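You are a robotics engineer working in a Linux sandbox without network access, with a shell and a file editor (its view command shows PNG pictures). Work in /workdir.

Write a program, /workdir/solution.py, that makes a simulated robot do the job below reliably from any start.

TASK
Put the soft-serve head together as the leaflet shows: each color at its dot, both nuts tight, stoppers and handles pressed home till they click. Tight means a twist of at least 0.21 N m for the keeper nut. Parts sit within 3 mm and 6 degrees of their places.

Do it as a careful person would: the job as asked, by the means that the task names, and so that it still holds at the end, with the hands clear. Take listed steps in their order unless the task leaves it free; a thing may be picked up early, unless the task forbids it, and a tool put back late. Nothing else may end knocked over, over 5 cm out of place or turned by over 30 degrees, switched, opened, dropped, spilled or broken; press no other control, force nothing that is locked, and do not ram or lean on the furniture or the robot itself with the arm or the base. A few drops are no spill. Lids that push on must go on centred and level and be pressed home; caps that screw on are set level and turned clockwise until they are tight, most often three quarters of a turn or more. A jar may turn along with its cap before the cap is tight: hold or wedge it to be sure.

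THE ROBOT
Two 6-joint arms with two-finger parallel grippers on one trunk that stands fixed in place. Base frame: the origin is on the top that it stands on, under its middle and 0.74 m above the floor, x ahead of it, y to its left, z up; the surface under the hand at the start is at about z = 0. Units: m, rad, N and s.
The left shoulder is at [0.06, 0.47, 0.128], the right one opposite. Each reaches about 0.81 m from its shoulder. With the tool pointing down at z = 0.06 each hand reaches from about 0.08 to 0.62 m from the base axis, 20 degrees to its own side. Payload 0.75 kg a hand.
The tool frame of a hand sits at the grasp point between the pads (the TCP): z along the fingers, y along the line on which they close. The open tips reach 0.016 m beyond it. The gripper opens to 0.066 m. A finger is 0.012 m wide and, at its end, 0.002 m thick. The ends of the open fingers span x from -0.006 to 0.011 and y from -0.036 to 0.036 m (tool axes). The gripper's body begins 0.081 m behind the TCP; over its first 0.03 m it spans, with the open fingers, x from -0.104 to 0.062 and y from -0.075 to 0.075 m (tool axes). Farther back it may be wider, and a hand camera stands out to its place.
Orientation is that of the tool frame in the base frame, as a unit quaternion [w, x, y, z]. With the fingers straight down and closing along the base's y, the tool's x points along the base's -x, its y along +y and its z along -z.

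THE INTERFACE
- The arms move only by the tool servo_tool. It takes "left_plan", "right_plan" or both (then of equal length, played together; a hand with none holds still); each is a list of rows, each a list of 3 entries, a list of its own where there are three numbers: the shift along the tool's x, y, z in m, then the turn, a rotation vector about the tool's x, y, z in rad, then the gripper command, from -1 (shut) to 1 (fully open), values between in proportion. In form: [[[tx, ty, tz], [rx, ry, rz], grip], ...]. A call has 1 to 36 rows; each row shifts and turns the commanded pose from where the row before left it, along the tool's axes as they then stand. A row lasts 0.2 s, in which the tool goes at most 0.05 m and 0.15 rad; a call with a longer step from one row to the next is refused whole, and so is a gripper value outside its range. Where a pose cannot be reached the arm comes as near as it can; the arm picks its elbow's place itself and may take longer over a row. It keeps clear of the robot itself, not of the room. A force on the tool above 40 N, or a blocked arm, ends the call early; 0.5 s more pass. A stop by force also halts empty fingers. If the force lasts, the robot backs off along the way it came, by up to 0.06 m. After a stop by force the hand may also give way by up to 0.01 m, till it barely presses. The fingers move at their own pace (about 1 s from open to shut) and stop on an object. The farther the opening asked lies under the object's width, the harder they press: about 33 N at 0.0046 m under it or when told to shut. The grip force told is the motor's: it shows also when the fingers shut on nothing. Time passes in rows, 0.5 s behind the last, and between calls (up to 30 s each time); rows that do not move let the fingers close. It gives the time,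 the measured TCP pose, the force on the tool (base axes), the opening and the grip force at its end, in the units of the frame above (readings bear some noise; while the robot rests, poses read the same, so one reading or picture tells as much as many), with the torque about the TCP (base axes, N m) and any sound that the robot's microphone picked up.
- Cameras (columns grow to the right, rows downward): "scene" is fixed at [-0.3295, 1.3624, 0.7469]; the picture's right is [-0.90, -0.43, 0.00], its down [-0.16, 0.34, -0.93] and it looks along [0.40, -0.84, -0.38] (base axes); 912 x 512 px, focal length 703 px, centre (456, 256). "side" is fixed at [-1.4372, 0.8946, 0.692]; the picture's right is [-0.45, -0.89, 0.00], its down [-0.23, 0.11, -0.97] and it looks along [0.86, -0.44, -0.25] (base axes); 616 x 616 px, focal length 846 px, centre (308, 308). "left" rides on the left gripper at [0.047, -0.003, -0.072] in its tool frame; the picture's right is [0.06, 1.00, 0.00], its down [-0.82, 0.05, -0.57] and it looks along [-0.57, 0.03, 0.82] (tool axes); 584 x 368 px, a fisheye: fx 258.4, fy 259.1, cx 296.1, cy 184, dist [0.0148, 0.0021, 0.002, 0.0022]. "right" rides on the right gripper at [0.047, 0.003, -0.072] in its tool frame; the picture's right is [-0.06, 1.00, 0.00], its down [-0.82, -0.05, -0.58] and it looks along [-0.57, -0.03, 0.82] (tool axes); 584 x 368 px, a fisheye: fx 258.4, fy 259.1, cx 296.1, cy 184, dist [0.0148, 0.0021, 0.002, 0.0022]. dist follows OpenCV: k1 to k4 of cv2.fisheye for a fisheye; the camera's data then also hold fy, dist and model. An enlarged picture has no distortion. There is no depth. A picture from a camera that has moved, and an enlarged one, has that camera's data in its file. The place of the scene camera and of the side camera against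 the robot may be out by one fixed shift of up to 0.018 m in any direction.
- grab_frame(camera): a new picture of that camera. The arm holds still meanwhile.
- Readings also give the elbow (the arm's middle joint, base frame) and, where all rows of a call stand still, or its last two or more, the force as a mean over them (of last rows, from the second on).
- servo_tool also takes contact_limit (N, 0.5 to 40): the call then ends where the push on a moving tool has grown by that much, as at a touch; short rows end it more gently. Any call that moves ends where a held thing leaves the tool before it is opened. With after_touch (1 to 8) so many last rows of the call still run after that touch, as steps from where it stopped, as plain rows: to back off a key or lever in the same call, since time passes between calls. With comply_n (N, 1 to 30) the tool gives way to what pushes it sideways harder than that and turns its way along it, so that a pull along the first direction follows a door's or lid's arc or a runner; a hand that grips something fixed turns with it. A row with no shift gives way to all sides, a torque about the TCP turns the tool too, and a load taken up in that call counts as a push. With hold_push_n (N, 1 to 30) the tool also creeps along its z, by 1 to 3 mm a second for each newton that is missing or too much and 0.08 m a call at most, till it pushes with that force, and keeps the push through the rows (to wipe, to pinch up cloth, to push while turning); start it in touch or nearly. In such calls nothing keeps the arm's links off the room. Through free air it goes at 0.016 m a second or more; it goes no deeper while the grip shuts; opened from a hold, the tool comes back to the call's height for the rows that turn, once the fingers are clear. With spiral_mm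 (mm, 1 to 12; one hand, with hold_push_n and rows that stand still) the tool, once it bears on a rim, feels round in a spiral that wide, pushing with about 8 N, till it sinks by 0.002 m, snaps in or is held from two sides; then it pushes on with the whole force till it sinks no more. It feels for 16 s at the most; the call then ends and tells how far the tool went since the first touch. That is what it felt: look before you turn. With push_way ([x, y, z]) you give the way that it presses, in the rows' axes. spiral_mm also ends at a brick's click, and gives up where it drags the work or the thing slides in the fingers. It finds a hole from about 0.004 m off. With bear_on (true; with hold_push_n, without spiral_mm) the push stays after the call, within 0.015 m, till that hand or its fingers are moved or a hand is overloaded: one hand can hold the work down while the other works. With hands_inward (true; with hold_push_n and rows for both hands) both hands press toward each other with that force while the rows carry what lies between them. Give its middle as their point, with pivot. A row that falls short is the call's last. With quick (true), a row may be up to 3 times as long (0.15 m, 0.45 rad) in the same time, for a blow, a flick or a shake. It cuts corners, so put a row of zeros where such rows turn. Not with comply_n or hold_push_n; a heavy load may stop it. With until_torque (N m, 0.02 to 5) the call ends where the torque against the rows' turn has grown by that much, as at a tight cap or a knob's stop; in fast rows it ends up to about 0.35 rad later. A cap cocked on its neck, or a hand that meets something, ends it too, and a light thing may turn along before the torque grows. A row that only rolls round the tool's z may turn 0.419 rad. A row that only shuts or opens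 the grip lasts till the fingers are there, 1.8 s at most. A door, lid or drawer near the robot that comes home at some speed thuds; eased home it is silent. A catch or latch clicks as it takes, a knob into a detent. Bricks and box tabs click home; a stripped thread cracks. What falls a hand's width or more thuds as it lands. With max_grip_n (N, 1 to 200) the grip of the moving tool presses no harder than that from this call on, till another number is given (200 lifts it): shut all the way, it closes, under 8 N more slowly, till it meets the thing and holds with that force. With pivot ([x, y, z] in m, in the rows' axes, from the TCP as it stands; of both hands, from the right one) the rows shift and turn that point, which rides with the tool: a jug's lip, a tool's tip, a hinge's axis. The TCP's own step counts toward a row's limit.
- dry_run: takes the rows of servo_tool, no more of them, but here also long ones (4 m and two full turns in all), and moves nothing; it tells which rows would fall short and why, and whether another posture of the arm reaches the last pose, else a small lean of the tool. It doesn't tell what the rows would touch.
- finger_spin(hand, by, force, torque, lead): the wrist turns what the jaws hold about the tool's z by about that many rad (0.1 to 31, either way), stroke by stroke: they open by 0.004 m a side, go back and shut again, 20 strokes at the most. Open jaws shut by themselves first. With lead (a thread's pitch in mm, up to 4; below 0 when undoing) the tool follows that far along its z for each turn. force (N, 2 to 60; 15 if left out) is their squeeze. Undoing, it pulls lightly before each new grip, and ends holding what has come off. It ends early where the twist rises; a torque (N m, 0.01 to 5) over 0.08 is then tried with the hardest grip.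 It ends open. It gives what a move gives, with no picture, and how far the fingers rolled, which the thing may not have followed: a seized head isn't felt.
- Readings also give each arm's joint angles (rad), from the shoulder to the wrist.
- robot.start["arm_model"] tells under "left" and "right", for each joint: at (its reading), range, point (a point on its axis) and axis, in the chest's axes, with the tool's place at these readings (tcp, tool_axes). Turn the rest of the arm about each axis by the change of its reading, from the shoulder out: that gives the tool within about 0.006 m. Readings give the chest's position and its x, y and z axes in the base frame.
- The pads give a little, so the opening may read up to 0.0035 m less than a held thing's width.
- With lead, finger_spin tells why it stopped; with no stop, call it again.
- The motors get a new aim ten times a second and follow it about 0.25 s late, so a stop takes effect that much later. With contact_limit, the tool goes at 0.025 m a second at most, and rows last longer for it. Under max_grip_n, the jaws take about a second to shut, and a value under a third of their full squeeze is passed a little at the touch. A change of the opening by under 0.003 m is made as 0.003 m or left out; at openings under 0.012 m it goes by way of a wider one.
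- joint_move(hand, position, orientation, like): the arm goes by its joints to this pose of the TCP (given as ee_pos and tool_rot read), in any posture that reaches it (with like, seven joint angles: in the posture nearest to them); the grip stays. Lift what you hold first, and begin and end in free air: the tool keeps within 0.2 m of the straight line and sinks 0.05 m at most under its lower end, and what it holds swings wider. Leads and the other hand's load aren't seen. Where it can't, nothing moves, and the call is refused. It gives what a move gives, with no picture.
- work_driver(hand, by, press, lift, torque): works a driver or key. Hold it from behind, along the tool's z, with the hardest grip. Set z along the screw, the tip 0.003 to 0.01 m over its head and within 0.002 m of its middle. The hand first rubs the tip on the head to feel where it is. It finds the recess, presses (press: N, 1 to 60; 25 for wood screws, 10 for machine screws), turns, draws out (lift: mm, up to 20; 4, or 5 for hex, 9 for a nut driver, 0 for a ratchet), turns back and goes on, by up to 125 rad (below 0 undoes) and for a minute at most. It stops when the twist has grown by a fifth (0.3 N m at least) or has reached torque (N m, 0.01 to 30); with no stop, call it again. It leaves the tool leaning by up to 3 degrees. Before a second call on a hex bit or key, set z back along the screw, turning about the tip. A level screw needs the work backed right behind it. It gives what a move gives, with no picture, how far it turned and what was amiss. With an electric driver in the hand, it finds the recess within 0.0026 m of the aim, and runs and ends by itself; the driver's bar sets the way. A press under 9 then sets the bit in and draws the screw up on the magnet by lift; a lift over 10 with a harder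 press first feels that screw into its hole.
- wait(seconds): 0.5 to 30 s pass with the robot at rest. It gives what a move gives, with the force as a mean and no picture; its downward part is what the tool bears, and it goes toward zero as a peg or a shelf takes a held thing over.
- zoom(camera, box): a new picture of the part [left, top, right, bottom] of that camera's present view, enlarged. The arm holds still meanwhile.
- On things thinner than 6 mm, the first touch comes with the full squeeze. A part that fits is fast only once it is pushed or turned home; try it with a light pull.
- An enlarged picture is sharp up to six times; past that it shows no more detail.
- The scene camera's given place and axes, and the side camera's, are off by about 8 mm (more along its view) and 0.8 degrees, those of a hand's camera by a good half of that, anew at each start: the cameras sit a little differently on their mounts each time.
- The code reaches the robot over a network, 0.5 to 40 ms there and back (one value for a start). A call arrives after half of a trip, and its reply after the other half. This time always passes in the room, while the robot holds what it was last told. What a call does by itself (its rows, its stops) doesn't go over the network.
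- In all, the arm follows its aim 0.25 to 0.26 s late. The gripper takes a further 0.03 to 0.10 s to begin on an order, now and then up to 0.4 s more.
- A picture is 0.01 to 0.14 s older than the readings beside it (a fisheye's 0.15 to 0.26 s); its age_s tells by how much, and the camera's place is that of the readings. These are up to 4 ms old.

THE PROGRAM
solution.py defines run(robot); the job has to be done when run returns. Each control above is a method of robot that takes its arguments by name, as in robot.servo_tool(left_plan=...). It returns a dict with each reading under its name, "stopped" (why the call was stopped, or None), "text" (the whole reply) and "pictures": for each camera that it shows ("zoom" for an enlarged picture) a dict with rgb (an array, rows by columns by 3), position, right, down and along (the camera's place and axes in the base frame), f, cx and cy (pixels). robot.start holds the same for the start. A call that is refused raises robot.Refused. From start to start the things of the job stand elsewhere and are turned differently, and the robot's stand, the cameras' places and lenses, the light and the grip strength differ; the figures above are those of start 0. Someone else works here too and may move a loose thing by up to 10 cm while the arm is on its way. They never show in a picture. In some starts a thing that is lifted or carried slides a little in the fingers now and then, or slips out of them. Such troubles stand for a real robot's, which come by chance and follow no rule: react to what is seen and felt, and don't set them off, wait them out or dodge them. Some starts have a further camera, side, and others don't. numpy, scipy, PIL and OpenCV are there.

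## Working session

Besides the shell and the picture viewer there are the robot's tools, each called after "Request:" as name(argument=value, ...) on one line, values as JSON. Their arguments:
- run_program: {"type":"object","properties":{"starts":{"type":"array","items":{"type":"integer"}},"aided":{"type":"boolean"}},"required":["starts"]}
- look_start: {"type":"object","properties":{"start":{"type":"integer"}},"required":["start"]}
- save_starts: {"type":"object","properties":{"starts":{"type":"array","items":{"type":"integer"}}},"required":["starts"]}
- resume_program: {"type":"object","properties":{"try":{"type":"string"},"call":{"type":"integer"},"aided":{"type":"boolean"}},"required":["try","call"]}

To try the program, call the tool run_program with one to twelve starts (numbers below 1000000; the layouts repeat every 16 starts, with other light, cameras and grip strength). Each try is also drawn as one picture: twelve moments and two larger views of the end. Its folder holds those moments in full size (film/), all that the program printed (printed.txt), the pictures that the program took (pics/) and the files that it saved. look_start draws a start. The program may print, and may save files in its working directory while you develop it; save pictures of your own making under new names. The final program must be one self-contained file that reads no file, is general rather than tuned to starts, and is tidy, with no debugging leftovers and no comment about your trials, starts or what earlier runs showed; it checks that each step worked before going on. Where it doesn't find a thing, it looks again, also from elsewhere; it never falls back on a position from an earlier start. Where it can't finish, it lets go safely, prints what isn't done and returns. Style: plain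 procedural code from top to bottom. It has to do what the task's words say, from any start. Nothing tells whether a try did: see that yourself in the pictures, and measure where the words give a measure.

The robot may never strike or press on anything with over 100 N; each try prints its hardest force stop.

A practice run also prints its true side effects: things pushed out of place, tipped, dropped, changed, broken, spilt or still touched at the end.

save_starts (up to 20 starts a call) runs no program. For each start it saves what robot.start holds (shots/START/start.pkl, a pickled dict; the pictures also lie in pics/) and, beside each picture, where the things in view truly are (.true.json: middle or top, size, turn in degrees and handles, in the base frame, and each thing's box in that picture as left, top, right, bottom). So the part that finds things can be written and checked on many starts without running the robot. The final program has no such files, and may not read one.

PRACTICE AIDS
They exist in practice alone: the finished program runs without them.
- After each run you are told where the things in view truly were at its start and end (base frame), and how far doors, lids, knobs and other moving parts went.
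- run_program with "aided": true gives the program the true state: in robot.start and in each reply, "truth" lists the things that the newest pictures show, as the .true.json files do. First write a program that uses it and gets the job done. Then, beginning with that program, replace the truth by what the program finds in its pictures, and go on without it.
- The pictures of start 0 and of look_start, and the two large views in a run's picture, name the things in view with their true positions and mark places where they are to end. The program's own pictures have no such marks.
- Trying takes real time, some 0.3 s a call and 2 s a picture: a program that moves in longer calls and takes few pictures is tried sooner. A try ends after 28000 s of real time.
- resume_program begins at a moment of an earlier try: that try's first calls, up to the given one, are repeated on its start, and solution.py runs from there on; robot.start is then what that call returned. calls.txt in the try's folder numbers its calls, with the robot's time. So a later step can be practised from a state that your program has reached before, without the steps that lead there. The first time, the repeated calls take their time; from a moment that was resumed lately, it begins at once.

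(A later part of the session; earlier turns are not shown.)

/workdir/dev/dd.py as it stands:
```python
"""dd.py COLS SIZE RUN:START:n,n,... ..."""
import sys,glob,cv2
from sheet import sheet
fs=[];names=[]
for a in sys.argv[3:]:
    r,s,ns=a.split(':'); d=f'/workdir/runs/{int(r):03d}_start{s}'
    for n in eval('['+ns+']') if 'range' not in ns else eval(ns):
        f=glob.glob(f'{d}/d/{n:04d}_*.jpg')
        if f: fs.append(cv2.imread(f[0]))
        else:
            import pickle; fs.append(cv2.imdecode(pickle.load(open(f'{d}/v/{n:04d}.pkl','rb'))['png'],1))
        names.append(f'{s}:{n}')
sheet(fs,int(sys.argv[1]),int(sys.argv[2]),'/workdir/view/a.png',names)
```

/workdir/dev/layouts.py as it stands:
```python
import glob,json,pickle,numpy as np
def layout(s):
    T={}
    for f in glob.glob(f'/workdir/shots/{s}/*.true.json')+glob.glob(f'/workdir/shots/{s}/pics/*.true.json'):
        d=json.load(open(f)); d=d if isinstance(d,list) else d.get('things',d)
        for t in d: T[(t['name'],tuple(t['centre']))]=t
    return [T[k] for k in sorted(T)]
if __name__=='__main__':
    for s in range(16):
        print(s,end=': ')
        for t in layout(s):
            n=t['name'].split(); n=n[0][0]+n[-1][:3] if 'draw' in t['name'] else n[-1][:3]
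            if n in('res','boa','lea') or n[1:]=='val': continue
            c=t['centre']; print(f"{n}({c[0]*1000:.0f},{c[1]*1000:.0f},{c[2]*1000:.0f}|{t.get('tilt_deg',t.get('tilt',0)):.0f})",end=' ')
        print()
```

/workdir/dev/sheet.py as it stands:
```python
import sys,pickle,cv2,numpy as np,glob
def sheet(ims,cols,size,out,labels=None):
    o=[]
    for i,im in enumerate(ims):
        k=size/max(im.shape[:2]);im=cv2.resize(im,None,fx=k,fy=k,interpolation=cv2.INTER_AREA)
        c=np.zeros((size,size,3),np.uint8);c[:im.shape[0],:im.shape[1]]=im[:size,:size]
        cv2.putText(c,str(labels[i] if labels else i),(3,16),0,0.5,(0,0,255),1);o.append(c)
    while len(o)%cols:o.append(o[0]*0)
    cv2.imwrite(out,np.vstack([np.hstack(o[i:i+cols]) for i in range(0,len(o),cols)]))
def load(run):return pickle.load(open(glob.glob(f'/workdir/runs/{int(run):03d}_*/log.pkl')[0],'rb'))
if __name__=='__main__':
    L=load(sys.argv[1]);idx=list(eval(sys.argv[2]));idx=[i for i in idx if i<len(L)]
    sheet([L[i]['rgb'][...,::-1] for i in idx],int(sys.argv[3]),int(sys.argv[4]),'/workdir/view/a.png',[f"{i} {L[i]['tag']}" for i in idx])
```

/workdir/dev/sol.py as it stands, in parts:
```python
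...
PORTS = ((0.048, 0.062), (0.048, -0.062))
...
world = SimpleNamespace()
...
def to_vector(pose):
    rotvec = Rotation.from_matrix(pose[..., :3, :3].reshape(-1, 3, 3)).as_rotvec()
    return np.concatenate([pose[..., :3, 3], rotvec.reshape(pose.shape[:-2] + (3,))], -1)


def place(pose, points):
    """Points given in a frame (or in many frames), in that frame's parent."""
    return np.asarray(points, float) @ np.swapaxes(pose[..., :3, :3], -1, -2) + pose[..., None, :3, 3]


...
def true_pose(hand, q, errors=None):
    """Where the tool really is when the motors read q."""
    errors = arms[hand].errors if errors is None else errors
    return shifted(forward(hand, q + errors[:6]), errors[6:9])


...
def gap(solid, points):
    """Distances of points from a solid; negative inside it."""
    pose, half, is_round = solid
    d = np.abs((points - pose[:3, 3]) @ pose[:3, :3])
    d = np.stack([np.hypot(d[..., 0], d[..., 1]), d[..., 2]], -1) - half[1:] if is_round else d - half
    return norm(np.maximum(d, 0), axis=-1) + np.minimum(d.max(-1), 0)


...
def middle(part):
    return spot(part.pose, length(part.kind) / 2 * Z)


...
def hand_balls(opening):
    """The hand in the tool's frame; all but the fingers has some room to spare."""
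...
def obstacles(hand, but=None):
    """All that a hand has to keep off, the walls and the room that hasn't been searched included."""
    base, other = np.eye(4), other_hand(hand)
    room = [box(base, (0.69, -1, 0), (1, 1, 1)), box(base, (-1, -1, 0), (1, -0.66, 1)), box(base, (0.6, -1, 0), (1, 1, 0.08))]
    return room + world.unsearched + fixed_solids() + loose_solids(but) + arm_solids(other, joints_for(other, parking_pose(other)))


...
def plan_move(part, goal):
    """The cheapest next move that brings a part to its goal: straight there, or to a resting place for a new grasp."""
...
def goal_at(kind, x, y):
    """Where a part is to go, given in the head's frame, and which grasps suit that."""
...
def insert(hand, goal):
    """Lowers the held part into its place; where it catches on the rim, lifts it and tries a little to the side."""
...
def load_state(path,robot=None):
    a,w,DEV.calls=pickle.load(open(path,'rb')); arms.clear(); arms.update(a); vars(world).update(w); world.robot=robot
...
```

```bash
cd /workdir && python3 dev/dd.py 4 400 21:0:68 21:10:59,146,147 21:3:106,107,108,109 && grep -n "hold\|sink\|lower" runs/021_start3/log.txt | sed -n '/^17[0-9]/p' | cut -c1-200; python3 - <<'E'
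import sys; sys.path.insert(0,'/workdir/dev')
from layouts import layout
for t in layout(0)+layout(15):
    if 'rest' in t['name'] or 'board' in t['name']: print(t)
E
```

```text
171:   lower 3 [-0.3 -0.5 -0.3] [-2. -3.  2.] [0.  0.1 1.8] 0.7
173:   hold 113 0.86 foot [-1.2 -0.2  1.6] axis [-0.4  0.3  0. ] 0.0268 T[-7.3  0.5 -2.5] tilt 2/1
175:   hold 114 0.83 foot [-0.1 -0.1  0.1] axis [ 0.1  0.1 -0. ] 0.0268 T[-8.6  1.8 -2.6] tilt 1/1
176:   lower 2 [-1.2  1.8  8.2] [ 8. -1.  1.] [-0.2  0.3  9.8] 0.2
177:   sink 14.2/9.6 [-1.2  1.8 14.2]
{'name': 'bar rest', 'centre': [0.23, 0.008, 0.007], 'size': [0.154, 0.044, 0.014], 'yaw': -63.0, 'tilt': 0, 'foot_top_z': [0.0, 0.014], 'box': [178, -10, 296, 68]}
{'name': 'handle board', 'centre': [0.284, -0.246, 0.015], 'size': [0.2, 0.17, 0.029], 'yaw': -84.0, 'tilt': 0, 'foot_top_z': [0.0, 0.029], 'box': [34, 0, 165, 131]}
{'name': 'bar rest', 'centre': [0.233, 0.005, 0.007], 'size': [0.154, 0.044, 0.014], 'yaw': -92.0, 'tilt': 0, 'foot_top_z': [0.0, 0.014], 'box': [168, 6, 292, 58]}
{'name': 'valve board', 'centre': [0.299, 0.243, 0.014], 'size': [0.18, 0.17, 0.028], 'yaw': -84.0, 'tilt': 0, 'foot_top_z': [0.0, 0.028], 'box': [335, 16, 475, 148]}
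```

View /workdir/view/a.png

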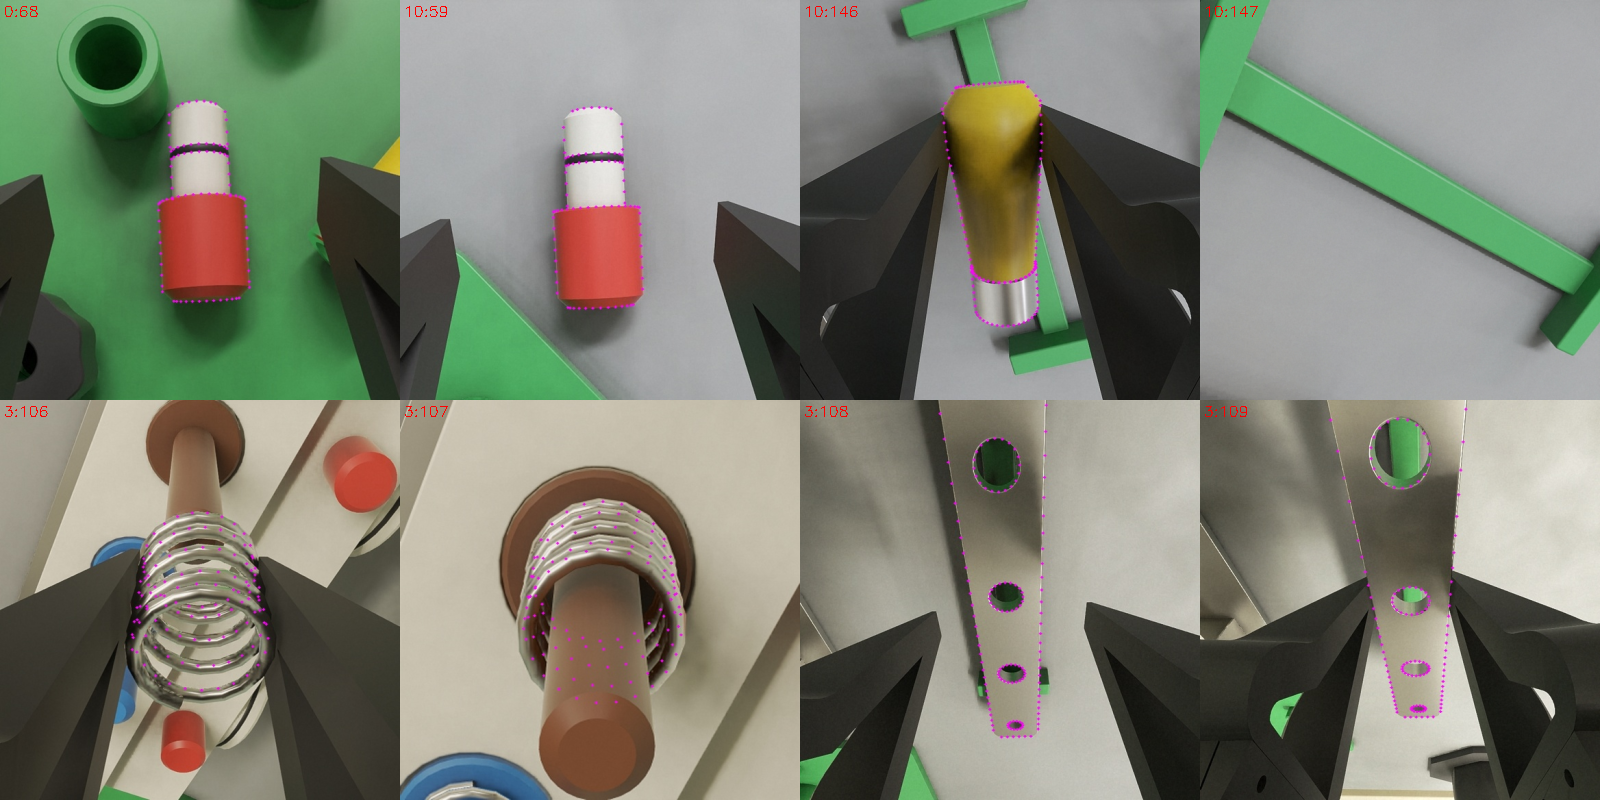

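```bash
cd /workdir && cat > /tmp/a.py <<'E'
import sys; sys.path.insert(0,'dev')
from sol import *
for s,k,at in ((0,1,(.276,-.224)),(10,0,(.162,-.287))):
    load_state(f'runs/021_start{s}/state{k}.pkl')
    part=min([p for p in world.parts if p.kind=='stopper'],key=lambda p:norm(middle(p)[:2]-at))
    m=plan_move(part,goal_at('stopper',*PORTS[k])); print(s,m.cost,m.pick)
    B=hand_balls(m.grasp.width+.01); P=place(m.tool,B[:,:3])
    out=[]
    for so in obstacles(m.hand,part):
        g=gap(so,P)-B[:,3]; out.append((g.min(),so[0][:3,3],so[1],B[g.argmin()]))
    for o in sorted(out,key=lambda o:o[0])[:3]: print('  ',round(o[0],4),*o[1:])
    print('   table',(P[:,2]-B[:,3]).min(), 'board',to_vector(world.fixtures['right'][0][0]))
    R=pickle.load(open(f'runs/021_start{s}/rec.pkl','rb'))
    for i,r in enumerate(R):
        if r[5]=='lower_onto' and r[3][2]>8 and norm(true_pose(r[0],r[2])[:2,3]-at)<.03:
            for x in R[i-3:i+1]: print('     ',(true_pose(x[0],x[2])-m.tool)[:3,3]*1000,x[3],x[4],x[8])
            break
# board pose errors over all runs
import glob
from layouts import layout
for d in sorted(glob.glob('runs/021_*')):
    s=int(d.split('start')[1]); load_state(d+'/state0.pkl'); T=layout(s)
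    bar=[p for p in world.parts if p.kind=='bar'][0]; sh=middle(bar)-[t for t in T if t['name']=='keeper bar'][0]['centre']
    o=[]
    for h,n in (('left','valve board'),('right','handle board')):
        t=[t for t in T if t['name']==n]
        if t and h in world.fixtures: v=to_vector(world.fixtures[h][0][0]); o.append((((v[:2]-sh[:2]-t[0]['centre'][:2])*1000).round(1),round(np.degrees(v[5])-90-t[0]['yaw'],1)))
    print(s,o)
E
python3 /tmp/a.py
```

```text
0 2.121494889695259 1.2645317077314773
   0.0011 [ 0.2828 -0.2709  0.0201] [0.0135 0.0135 0.008 ] [-0.0046 -0.0226 -0.006   0.    ]
   0.0014 [ 0.29  -0.248  0.004] [0.085 0.1   0.004] [-0.003  0.014  0.016  0.   ]
   0.0045 [ 0.3008 -0.1993  0.0182] [0.0097 0.0097 0.007 ] [0.0075 0.0181 0.009  0.    ]
   table 0.009410424083343692 board [ 0.29  -0.248  0.004  0.     0.     0.115]
      [-1.3507 -0.754  43.5769] [0.37 0.25 0.62] [0.   0.1  0.05] 0.0401
      [-0.3314 -0.1557 14.0558] [ 0.5 -0.3  2. ] [0.   0.06 0.07] 0.0282
      [0.6212 2.0731 7.6621] [0.6 1.1 5.8] [-0.14  0.08  0.1 ] 0.0279
      [1.2216 3.47   6.9796] [ 2.3  3.2 11.3] [-0.28  0.    0.04] 0.0275
10 2.191986370891655 1.2042240150440937
   0.0002 [ 0.2064 -0.3253  0.0145] [0.01   0.01   0.0145] [-0.0164 -0.0256 -0.016   0.    ]
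   0.0004 [ 0.278 -0.368  0.004] [0.085 0.1   0.004] [-0.0059 -0.0181  0.009   0.    ]
   0.0138 [ 0.2232 -0.3046  0.017 ] [0.006  0.006  0.0039] [-0.0215 -0.014  -0.028   0.    ]
   table 0.0016926418229037694 board [ 0.278 -0.368  0.004  0.     0.     0.505]
      [-1.2341 -2.438  43.9767] [-0.06  0.11  0.96] [-0.02  0.04  0.06] 0.0399
      [ 0.535  -0.3729 13.0199] [0.4 0.1 2.1] [-0.02  0.09  0.04] 0.028
      [0.2046 0.8869 5.2248] [ 1.6 -0.5  6.3] [-0.18 -0.02  0.07] 0.028
      [-0.1067  1.2634  4.4904] [ 0.   0.4 20.3] [-0.73 -0.3   0.06] 0.0276
0 [(array([ 2.4, -2.3]), np.float64(0.6))]
1 [(array([ 1.3, -0.1]), np.float64(-0.5))]
10 [(array([-0.4, -1.1]), np.float64(0.6)), (array([ 0.6, -0.1]), np.float64(-0.1))]
12 [(array([3.9, 1.9]), np.float64(0.4))]
3 [(array([ 1.6, -2.1]), np.float64(-0.0))]
4 [(array([3.4, 0.6]), np.float64(-0.4))]
5 [(array([-0.3, -0.9]), np.float64(-0.4))]
7 [(array([ 2.3, -1.7]), np.float64(-0.4))]
8 [(array([3. , 3.5]), np.float64(0.7))]
9 [(array([-1.4,  1.3]), np.float64(1.0))]
```

```bash
cd /workdir && ls && wc -l src/*.py
```

```text
dev
exp
pics
runs
shots
show_truth.py
solution.py
src
src_bak3
start0
view
   80 src/00_header.py
  117 src/10_geometry.py
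  163 src/15_solids.py
  160 src/20_motion.py
  247 src/30_camera.py
  211 src/40_measuring.py
  121 src/45_finding.py
  118 src/50_looking.py
  105 src/60_planning.py
  161 src/70_handling.py
   99 src/75_fitting.py
  125 src/80_start.py
 1707 total
# Notes (persist across compaction / restarts; files >40MB vanish on restart)
Leaflet order: 2 stoppers (rear ledge) -> 3 valves (at dots; brown +y, blue mid, yellow -y) -> 3 springs on stems -> bar -> 2 nuts -> 3 handles.
Head frame: origin on table under middle bore, x to rear. top z=.110, block x+-.028,y+-.112, bores y=0,+-.048 r=.0144; ledge z=.100 to x=.066, holes (.048,+-.062) r=.0063;
 posts y=+-.098 shoulder z=.142, stud top .164; dots on front face z=.0887; block bottom .035.
Arm: commands persist (rows relative to last command). Error = const joint offsets + camera mount (resid .2mm). Friction hysteresis ~1mm horiz, 3mm z; 2-3 corrections give ~.6mm.
Zoom of hand cam = pinhole 584x584 crop, box must lie in picture. Runs are parallel, about real time. Layout = start%16 (hand start poses vary).
Source in src/*.py, `python3 dev/build.py [experiment.py]` concatenates to solution.py (experiment adds dev/harness.py).
```

```bash
cd /workdir && cat src/00_header.py src/10_geometry.py src/15_solids.py
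```

```text
"""Puts the soft-serve head together in the leaflet's order: stoppers, valves, springs, bar, nuts, handles."""
from itertools import permutations, product
from types import SimpleNamespace

import cv2
import numpy as np
from numpy.linalg import inv, norm
from scipy.optimize import least_squares
from scipy.spatial.transform import Rotation

X, Y, Z = np.eye(3)

# The arms
SIDE = {'left': 1, 'right': -1}
UPPER_ARM, FOREARM, HAND_LENGTH, ELBOW_BEND = 0.30585, 0.3, 0.1997, 0.19595
JOINT_LOW = np.array([-2.6, -1.5, 0.42, -2.2, 0.25, -2.98])
JOINT_HIGH = np.array([2.6, 1.15, 2.85, 2.2, 2.12, 2.98])
OPEN = 0.066
# How uncertain each arm is at the start: joint zeros, base shift, camera shift and camera turn
ERROR_SIZE = np.array([0.01] * 3 + [0.04] * 3 + [0.002] * 3 + [0.004] * 3 + [0.007] * 3)
WIDE = [110, 0, 480, 190]  # the part of a hand camera's view that the fingers leave free

# The head, in its own frame: origin on the table under the middle bore, x to the rear
HEAD_TOP, LEDGE_TOP, SHOULDER_TOP, STUD_TOP = 0.110, 0.100, 0.142, 0.164
BORES = (0.048, 0.0, -0.048)
STUDS = (0.098, -0.098)
PORTS = ((0.048, 0.062), (0.048, -0.062))
# For each kind of part: how high its foot is when it is home, and where it first meets what it goes into or onto
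SEAT = {'stopper': 0.08, 'valve': 0.05, 'spring': 0.112, 'bar': SHOULDER_TOP, 'nut': 0.15, 'handle': 0.1645}
MOUTH = {'stopper': LEDGE_TOP, 'valve': HEAD_TOP, 'spring': 0.178, 'bar': 0.178, 'nut': STUD_TOP, 'handle': 0.178}
# How far above its seat a part may come to rest and count as in, and the offsets (ahead, aside) tried where it doesn't
PLAY = {'stopper': 0.008, 'valve': 0.012, 'spring': 0.012, 'bar': 0.008, 'nut': 0.0105, 'handle': 0.006}
OFFSETS = 0.0015 * np.array([(0, 0), (0, 0), (1, 0), (-1, 0), (0, 1), (0, -1), (2.2, 0), (-2.2, 0)])
TOUCH, HARDEST_PUSH, TIGHT = 4.5, 36.0, 0.42

# The boards on either side: half width, and pegs and sockets as x, y, radius and top
BOARD_TOP = 0.008
BOARDS = {'left': (0.09, [(0.042, y, 0.018, 0.028) for y in (-0.056, 0, 0.056)] + [(-0.042, y, 0.005, 0.02) for y in (-0.056, 0, 0.056)]),
          'right': (0.10, [(0.042, y, 0.005, 0.02) for y in (-0.06, 0, 0.06)] + [(-0.042, y, 0.01, 0.029) for y in (0.024, 0.072)]
                    + [(-0.042, y, 0.003, 0.018) for y in (-0.024, -0.072)])}
LEAFLET_LEAN = 0.628
BAR_REST = 0.014

# The round parts, from the bottom up: height and radius in mm, and the tint of the band that begins there
PROFILES = {
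    'stopper': ((0, 0, 'white'), (0, 4.5, 'white'), (1.5, 6, 'white'), (9.2, 6, 'black'), (10.8, 6, 'white'), (20, 6, 'own'),
                (20, 9, 'own'), (38, 9, 'own'), (40, 7, 'own'), (40, 0, '')),
    'valve': ((0, 0, 'white'), (0, 12, 'white'), (2, 14, 'white'), (54, 14, 'own'), (61, 14, 'own'), (62, 13, 'own'),
              (62, 6, 'own'), (126, 6, 'own'), (128, 4, 'own'), (128, 0, '')),
    'spring': ((0, 0, 'own'), (0, 11, 'own'), (29, 11, 'own'), (29, 0, '')),
    'nut': ((0, 0, 'hole'), (0, 4.3, 'own'), (0, 9.5, 'own'), (4, 9.5, 'own'), (4, 13.5, 'own'), (20, 13.5, 'own'),
            (20, 4.3, 'hole'), (20, 0, '')),
    'handle': ((0, 0, ''), (0, 6.2, 'metal'), (0, 9.7, 'metal'), (14, 9.7, 'own'), (14, 9.45, 'own'), (52, 13, 'own'),
               (62, 13, 'own'), (67, 9, 'own'), (67, 0, '')),
}
TINT_RANK = ('', 'metal', 'white', 'own', 'black', 'hole')  # an edge between two tints is known by the later one
# Ranges of hue, in degrees, and of saturation
COLOURS = {'red': (-12, 11, 0.42, 2), 'brown': (9, 72, 0.19, 0.63), 'yellow': (38, 68, 0.55, 2), 'blue': (190, 235, 0.36, 2),
           'green': (105, 155, 0.28, 2)}

FLAVOURS = ('brown', 'blue', 'yellow')
LEAST_LIKENESS = {'stopper': 0.5, 'valve': 0.58, 'spring': 0.23, 'bar': 0.5, 'nut': 0.56, 'handle': 0.6}

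# Where parts are held, at which angles to their axis, and how far they are lifted before they travel
GRASP_HEIGHT = {'stopper': 0.031, 'valve': 0.112, 'spring': 0.016, 'bar': 0.004, 'nut': 0.013, 'handle': 0.055}
GRASP_ANGLES = {kind: (0, 15, 25, 35, 45, 52, 60, 75, 90, 110, 135, -15, -30, -45, -60, -75, -90, -110, -135) for kind in PROFILES}
GRASP_ANGLES['bar'] = (0, 10, 20, 27, 35, 42, -10, -20, -30)
LIFT = {'stopper': 0.045, 'valve': 0.045, 'spring': 0.04, 'bar': 0.04, 'nut': 0.04, 'handle': 0.04}

# The stretch of table that is searched, cell by cell
CELL = 0.002
TABLE_X, TABLE_Y = np.meshgrid(np.arange(-0.02, 0.66, CELL), np.arange(-0.6, 0.66, CELL), indexing='ij')

arms = {}
world = SimpleNamespace()
rng = np.random.default_rng(0)


class Setback(Exception):
    """A step didn't go as planned."""


# ---------------------------------------------------------------- geometry

def unit(v):
    return v / (np.linalg.norm(v, axis=-1, keepdims=True) + 1e-12)


def turn(rotvec):
    """Rotation matrices of rotation vectors, with any leading dimensions."""
    rotvec = np.array(rotvec, float)
    return Rotation.from_rotvec(rotvec.reshape(-1, 3)).as_matrix().reshape(rotvec.shape + (3,))


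def about(axis, angle):
    return turn(np.multiply.outer(angle, axis))


def frame(rot=np.eye(3), at=(0.0, 0.0, 0.0)):
    rot, at = np.asarray(rot, float), np.asarray(at, float)
    out = np.zeros(np.broadcast_shapes(rot.shape[:-2], at.shape[:-1]) + (4, 4))
    out[..., :3, :3], out[..., :3, 3], out[..., 3, 3] = rot, at, 1.0
    return out


def shifted(pose, by):
    return frame(at=by) @ pose


def from_vector(v):
    v = np.asarray(v, float)
    return frame(turn(v[..., 3:]), v[..., :3])


def to_vector(pose):
    rotvec = Rotation.from_matrix(pose[..., :3, :3].reshape(-1, 3, 3)).as_rotvec()
    return np.concatenate([pose[..., :3, 3], rotvec.reshape(pose.shape[:-2] + (3,))], -1)


def place(pose, points):
    """Points given in a frame (or in many frames), in that frame's parent."""
    return np.asarray(points, float) @ np.swapaxes(pose[..., :3, :3], -1, -2) + pose[..., None, :3, 3]


def spot(pose, point):
    return pose[..., :3, :3] @ np.asarray(point, float) + pose[..., :3, 3]


def upright(x, y, z=0.0, yaw=0.0):
    return frame(about(Z, yaw), np.stack(np.broadcast_arrays(x, y, z), -1))


def hand_pose(at, heading, lean):
    """Fingers down and leaning toward a heading; a positive lean lowers the camera's side."""
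    return frame(about(Z, heading) @ about(Y, np.pi - np.asarray(lean, float)), at)


def grid(*axes):
    return [a.ravel() for a in np.meshgrid(*axes, indexing='ij')]


# ---------------------------------------------------------------- kinematics

def other_hand(hand):
    return 'left' if hand == 'right' else 'right'


def parking_pose(hand):
    return hand_pose([0.27, 0.51 * SIDE[hand], 0.36], 0.15 * SIDE[hand], 0.0)


def shoulder(hand):
    return np.array([0.06, 0.47 * SIDE[hand], 0.128])


def arm_points(hand, q):
    """Elbow, wrist and tool pose at joint angles q (any leading dimensions)."""
    base = about(Z, q[..., 0])
    elbow = shoulder(hand) + UPPER_ARM * (base @ about(Y, q[..., 1] + ELBOW_BEND))[..., 2]
    rot = base @ about(Y, q[..., 1] + q[..., 2])
    wrist = elbow + FOREARM * rot[..., 2]
    rot = rot @ about(Z, q[..., 3]) @ about(Y, q[..., 4]) @ about(Z, q[..., 5])
    return elbow, wrist, frame(rot, wrist + HAND_LENGTH * rot[..., 2])


def forward(hand, q):
    return arm_points(hand, q)[2]


def inverse(hand, pose):
    """Joint angles, elbow up, for tool poses; beyond reach the arm is stretched toward them."""
    w = pose[..., :3, 3] - HAND_LENGTH * pose[..., :3, 2] - shoulder(hand)
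    d = np.linalg.norm(w, axis=-1)
    pitch = np.arctan2(np.hypot(w[..., 0], w[..., 1]), w[..., 2])
    upper = pitch - np.arccos(np.clip((UPPER_ARM**2 + d * d - FOREARM**2) / (2 * UPPER_ARM * d), -1, 1))
    fore = pitch + np.arccos(np.clip((FOREARM**2 + d * d - UPPER_ARM**2) / (2 * FOREARM * d), -1, 1))
    waist = np.arctan2(w[..., 1], w[..., 0])
    r = np.swapaxes(about(Z, waist) @ about(Y, fore), -1, -2) @ pose[..., :3, :3]
    return np.stack([waist, upper - ELBOW_BEND, fore - upper + ELBOW_BEND, np.arctan2(r[..., 1, 2], r[..., 0, 2]),
                     np.arccos(np.clip(r[..., 2, 2], -1, 1)), np.arctan2(r[..., 2, 1], -r[..., 2, 0])], -1)


def joint_room(q):
    """How far the nearest joint is from the end of its useful range; negative outside it."""
    return np.minimum(q - JOINT_LOW, JOINT_HIGH - q).min(-1)


def true_pose(hand, q, errors=None):
    """Where the tool really is when the motors read q."""
    errors = arms[hand].errors if errors is None else errors
    return shifted(forward(hand, q + errors[:6]), errors[6:9])


def joints_for(hand, pose):
    """What the motors read when the tool really is at this pose."""
    errors = arms[hand].errors
    return inverse(hand, shifted(pose, -errors[6:9])) - errors[:6]


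# ---------------------------------------------------------------- solids

def box(pose, low, high):
    low, high = np.array(low), np.array(high)
    return pose @ frame(at=(low + high) / 2), (high - low) / 2, False


def rod(pose, x, y, bottom, top, radius):
    return pose @ frame(at=(x, y, (bottom + top) / 2)), np.array([radius, radius, (top - bottom) / 2]), True


def gap(solid, points):
    """Distances of points from a solid; negative inside it."""
    pose, half, is_round = solid
    d = np.abs((points - pose[:3, 3]) @ pose[:3, :3])
    d = np.stack([np.hypot(d[..., 0], d[..., 1]), d[..., 2]], -1) - half[1:] if is_round else d - half
    return norm(np.maximum(d, 0), axis=-1) + np.minimum(d.max(-1), 0)


def skin(solid):
    """Points spread through a solid."""
    pose, half, is_round = solid
    points = np.stack(grid(*[np.linspace(-1, 1, 7)] * 3), 1)
    if is_round:
        points[:, :2] /= np.maximum(norm(points[:, :2], axis=1, keepdims=True), 1)
    return place(pose, points * half)


def in_sight(eyes, points, solids):
    """Whether no solid stands between eyes and points."""
    if not solids:
        return np.ones(np.broadcast_shapes(eyes.shape, points.shape)[:-1], bool)
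    steps = np.geomspace(0.002, 0.2, 22).reshape((-1,) + (1,) * max(eyes.ndim, points.ndim))
    path = points + np.minimum(steps, norm(eyes - points, axis=-1, keepdims=True)) * unit(eyes - points)
    clear = np.ones(path.shape[1:-1], bool)
    for solid in solids:
        clear &= gap(solid, path).min(0) > -0.0005
    return clear


def profile_of(kind):
    """Heights and radii of a round part's corners."""
    return np.array([corner[:2] for corner in PROFILES[kind]]).T / 1000


def length(kind):
    return 0.008 if kind == 'bar' else PROFILES[kind][-1][0] / 1000


def middle(part):
    return spot(part.pose, length(part.kind) / 2 * Z)


def part_solids(kind, pose):
    if kind == 'bar':
        return [box(pose, (-0.015, -0.112, 0), (0.015, 0.112, 0.008))]
    z, r = profile_of(kind)
    return [rod(pose, 0, 0, z[k], z[k + 1], max(r[k], r[k + 1])) for k in range(len(z) - 1) if z[k + 1] - z[k] > 0.0019]


def head_solids():
    head = world.head
    return ([box(head, (-0.028, -0.112, 0), (0.028, 0.112, HEAD_TOP)), box(head, (0.028, -0.112, 0), (0.066, 0.112, LEDGE_TOP)),
             box(head, (0.066, -0.096, 0.015), (0.082, 0.096, 0.096)), box(head, (-0.041, -0.13, 0), (0.079, 0.13, 0.004))]
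            + [rod(head, 0, y, HEAD_TOP, SHOULDER_TOP, 0.009) for y in STUDS]
            + [rod(head, 0, y, SHOULDER_TOP, STUD_TOP, 0.004) for y in STUDS])


def robot_solids():
    """The arms' feet and the camera pole."""
    base = np.eye(4)
    solids = [rod(base, 0, 0, 0, 0.075, 0.055), rod(frame(about(Y, -0.4), 0.08 * Z), 0, 0, -0.03, 0.7, 0.04)]
    for hand in SIDE:
        x, y, _ = shoulder(hand)
        solids += [rod(base, x, y, 0, 0.012, 0.11), rod(base, x, y, 0, 0.17, 0.072), box(base, (-0.16, y - 0.06, 0), (x, y + 0.06, 0.07))]
    return solids


def leaflet_solids(pose):
    """The leaflet leans back from its lower edge, where its frame lies."""
    return [box(pose @ frame(about(Y, LEAFLET_LEAN)), (0, -0.21, 0), (0.03, 0.21, 0.327)), box(pose, (0.05, -0.21, 0), (0.2, 0.21, 0.06))]


def board_solids(hand, pose):
    half, pegs = BOARDS[hand]
    return [box(pose, (-0.085, -half, 0), (0.085, half, BOARD_TOP))] + [rod(pose, x, y, 0, top, r) for x, y, r, top in pegs]


def finger_points(opening):
    """Corners and edge points of one finger and then the other, in the tool's frame."""
    z, across, outer = grid([0.016, 0.009, 0.002, -0.006, -0.016, -0.028, -0.042, -0.056], np.linspace(-1, 1, 5), [0, 1])
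    one = np.stack([0.003 + across * (0.006 + 0.42 * (0.016 - z)), opening / 2 + outer * (0.002 + 0.3 * (0.016 - z)), z], 1)
    return np.stack([one, one * [1, -1, 1]])


def link(start, end, radius):
    way = unit(end - start)
    return rod(frame(turn(unit(np.cross(Z, way)) * np.arccos(way[2])), start), 0, 0, -radius, norm(end - start) + radius, radius)


def arm_solids(hand, q):
    elbow, wrist, pose = arm_points(hand, q)
    return [link(shoulder(hand), elbow, 0.055), link(elbow, wrist, 0.04), box(pose, (-0.125, -0.08, -0.2), (0.065, 0.08, -0.06)),
            box(pose, (-0.03, -0.06, -0.06), (0.035, 0.06, 0.016))]


def fixed_solids():
    """All that is known to stand on the table, but for the loose parts."""
    return head_solids() + robot_solids() + [solid for solids in world.fixtures.values() for solid in solids]


def loose_solids(but=None):
    return [solid for part in world.parts if part is not but and part.pose is not None for solid in part_solids(part.kind, part.pose)]


def balls(low, high, radius):
    """Balls (x, y, z, radius) that fill a box."""
    axes = [np.linspace(a + radius, b - radius, max(1, int(np.ceil((b - a) / (1.5 * radius)) - 1))) for a, b in zip(low, high)]
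    return np.stack(grid(*axes, [radius]), 1)


def hand_balls(opening):
    """The hand in the tool's frame; all but the fingers has some room to spare."""
    fingers = finger_points(opening).reshape(-1, 3)
    body = np.vstack([balls((-0.022, -0.076, -0.094), (0.022, 0.076, -0.064), 0.015), balls((0.036, -0.016, -0.11), (0.066, 0.016, -0.068), 0.015),
                      balls((-0.106, -0.028, -0.132), (-0.02, 0.028, -0.1), 0.016), balls((-0.124, -0.028, -0.16), (-0.06, 0.028, -0.118), 0.018),
                      balls((-0.04, -0.04, -0.24), (0.04, 0.04, -0.09), 0.04)])
    return np.vstack([np.c_[fingers, np.zeros(len(fingers))], body + [0, 0, 0, 0.004]])


def part_balls(kind, pose):
    if kind == 'bar':
        local = balls((-0.015, -0.112, -0.002), (0.015, 0.112, 0.01), 0.006)
    else:
        heights = np.arange(0.006, length(kind) - 0.003, 0.007)
        local = np.stack([0 * heights, 0 * heights, heights, np.interp(heights, *profile_of(kind))], 1)
    return np.c_[place(pose, local[:, :3]), local[:, 3]]


def clearance(hand, q, shape, solids):
    """How near an arm, with this shape at its end, comes to the table, itself or a solid, for each row of joint angles."""
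    elbow, wrist, poses = arm_points(hand, q)
    points, radii = place(poses, shape[:, :3]), shape[:, 3]
    upper, out = (elbow - shoulder(hand))[:, None], points - shoulder(hand)
    own = norm(out - upper * np.clip((out * upper).sum(-1, keepdims=True) / UPPER_ARM ** 2, 0, 1), axis=-1) - 0.05
    least = (np.minimum(points[..., 2], own) - radii).min(1)
    forearm = np.linspace(elbow, wrist, 6, axis=1)
    for solid in solids:
        near = gap(solid, poses[:, :3, 3] - 0.08 * poses[:, :3, 2]) < 0.22
        if near.any():
            least[near] = np.minimum(least[near], (gap(solid, points[near]) - radii).min(1))
        if solid[1].max() > 0.1:
            least = np.minimum(least, gap(solid, forearm).min(1) - 0.045)
    return least


def obstacles(hand, but=None):
    """All that a hand has to keep off, the walls and the room that hasn't been searched included."""
    base, other = np.eye(4), other_hand(hand)
    room = [box(base, (0.69, -1, 0), (1, 1, 1)), box(base, (-1, -1, 0), (1, -0.66, 1)), box(base, (0.6, -1, 0), (1, 1, 0.08))]
    return room + world.unsearched + fixed_solids() + loose_solids(but) + arm_solids(other, joints_for(other, parking_pose(other)))
```

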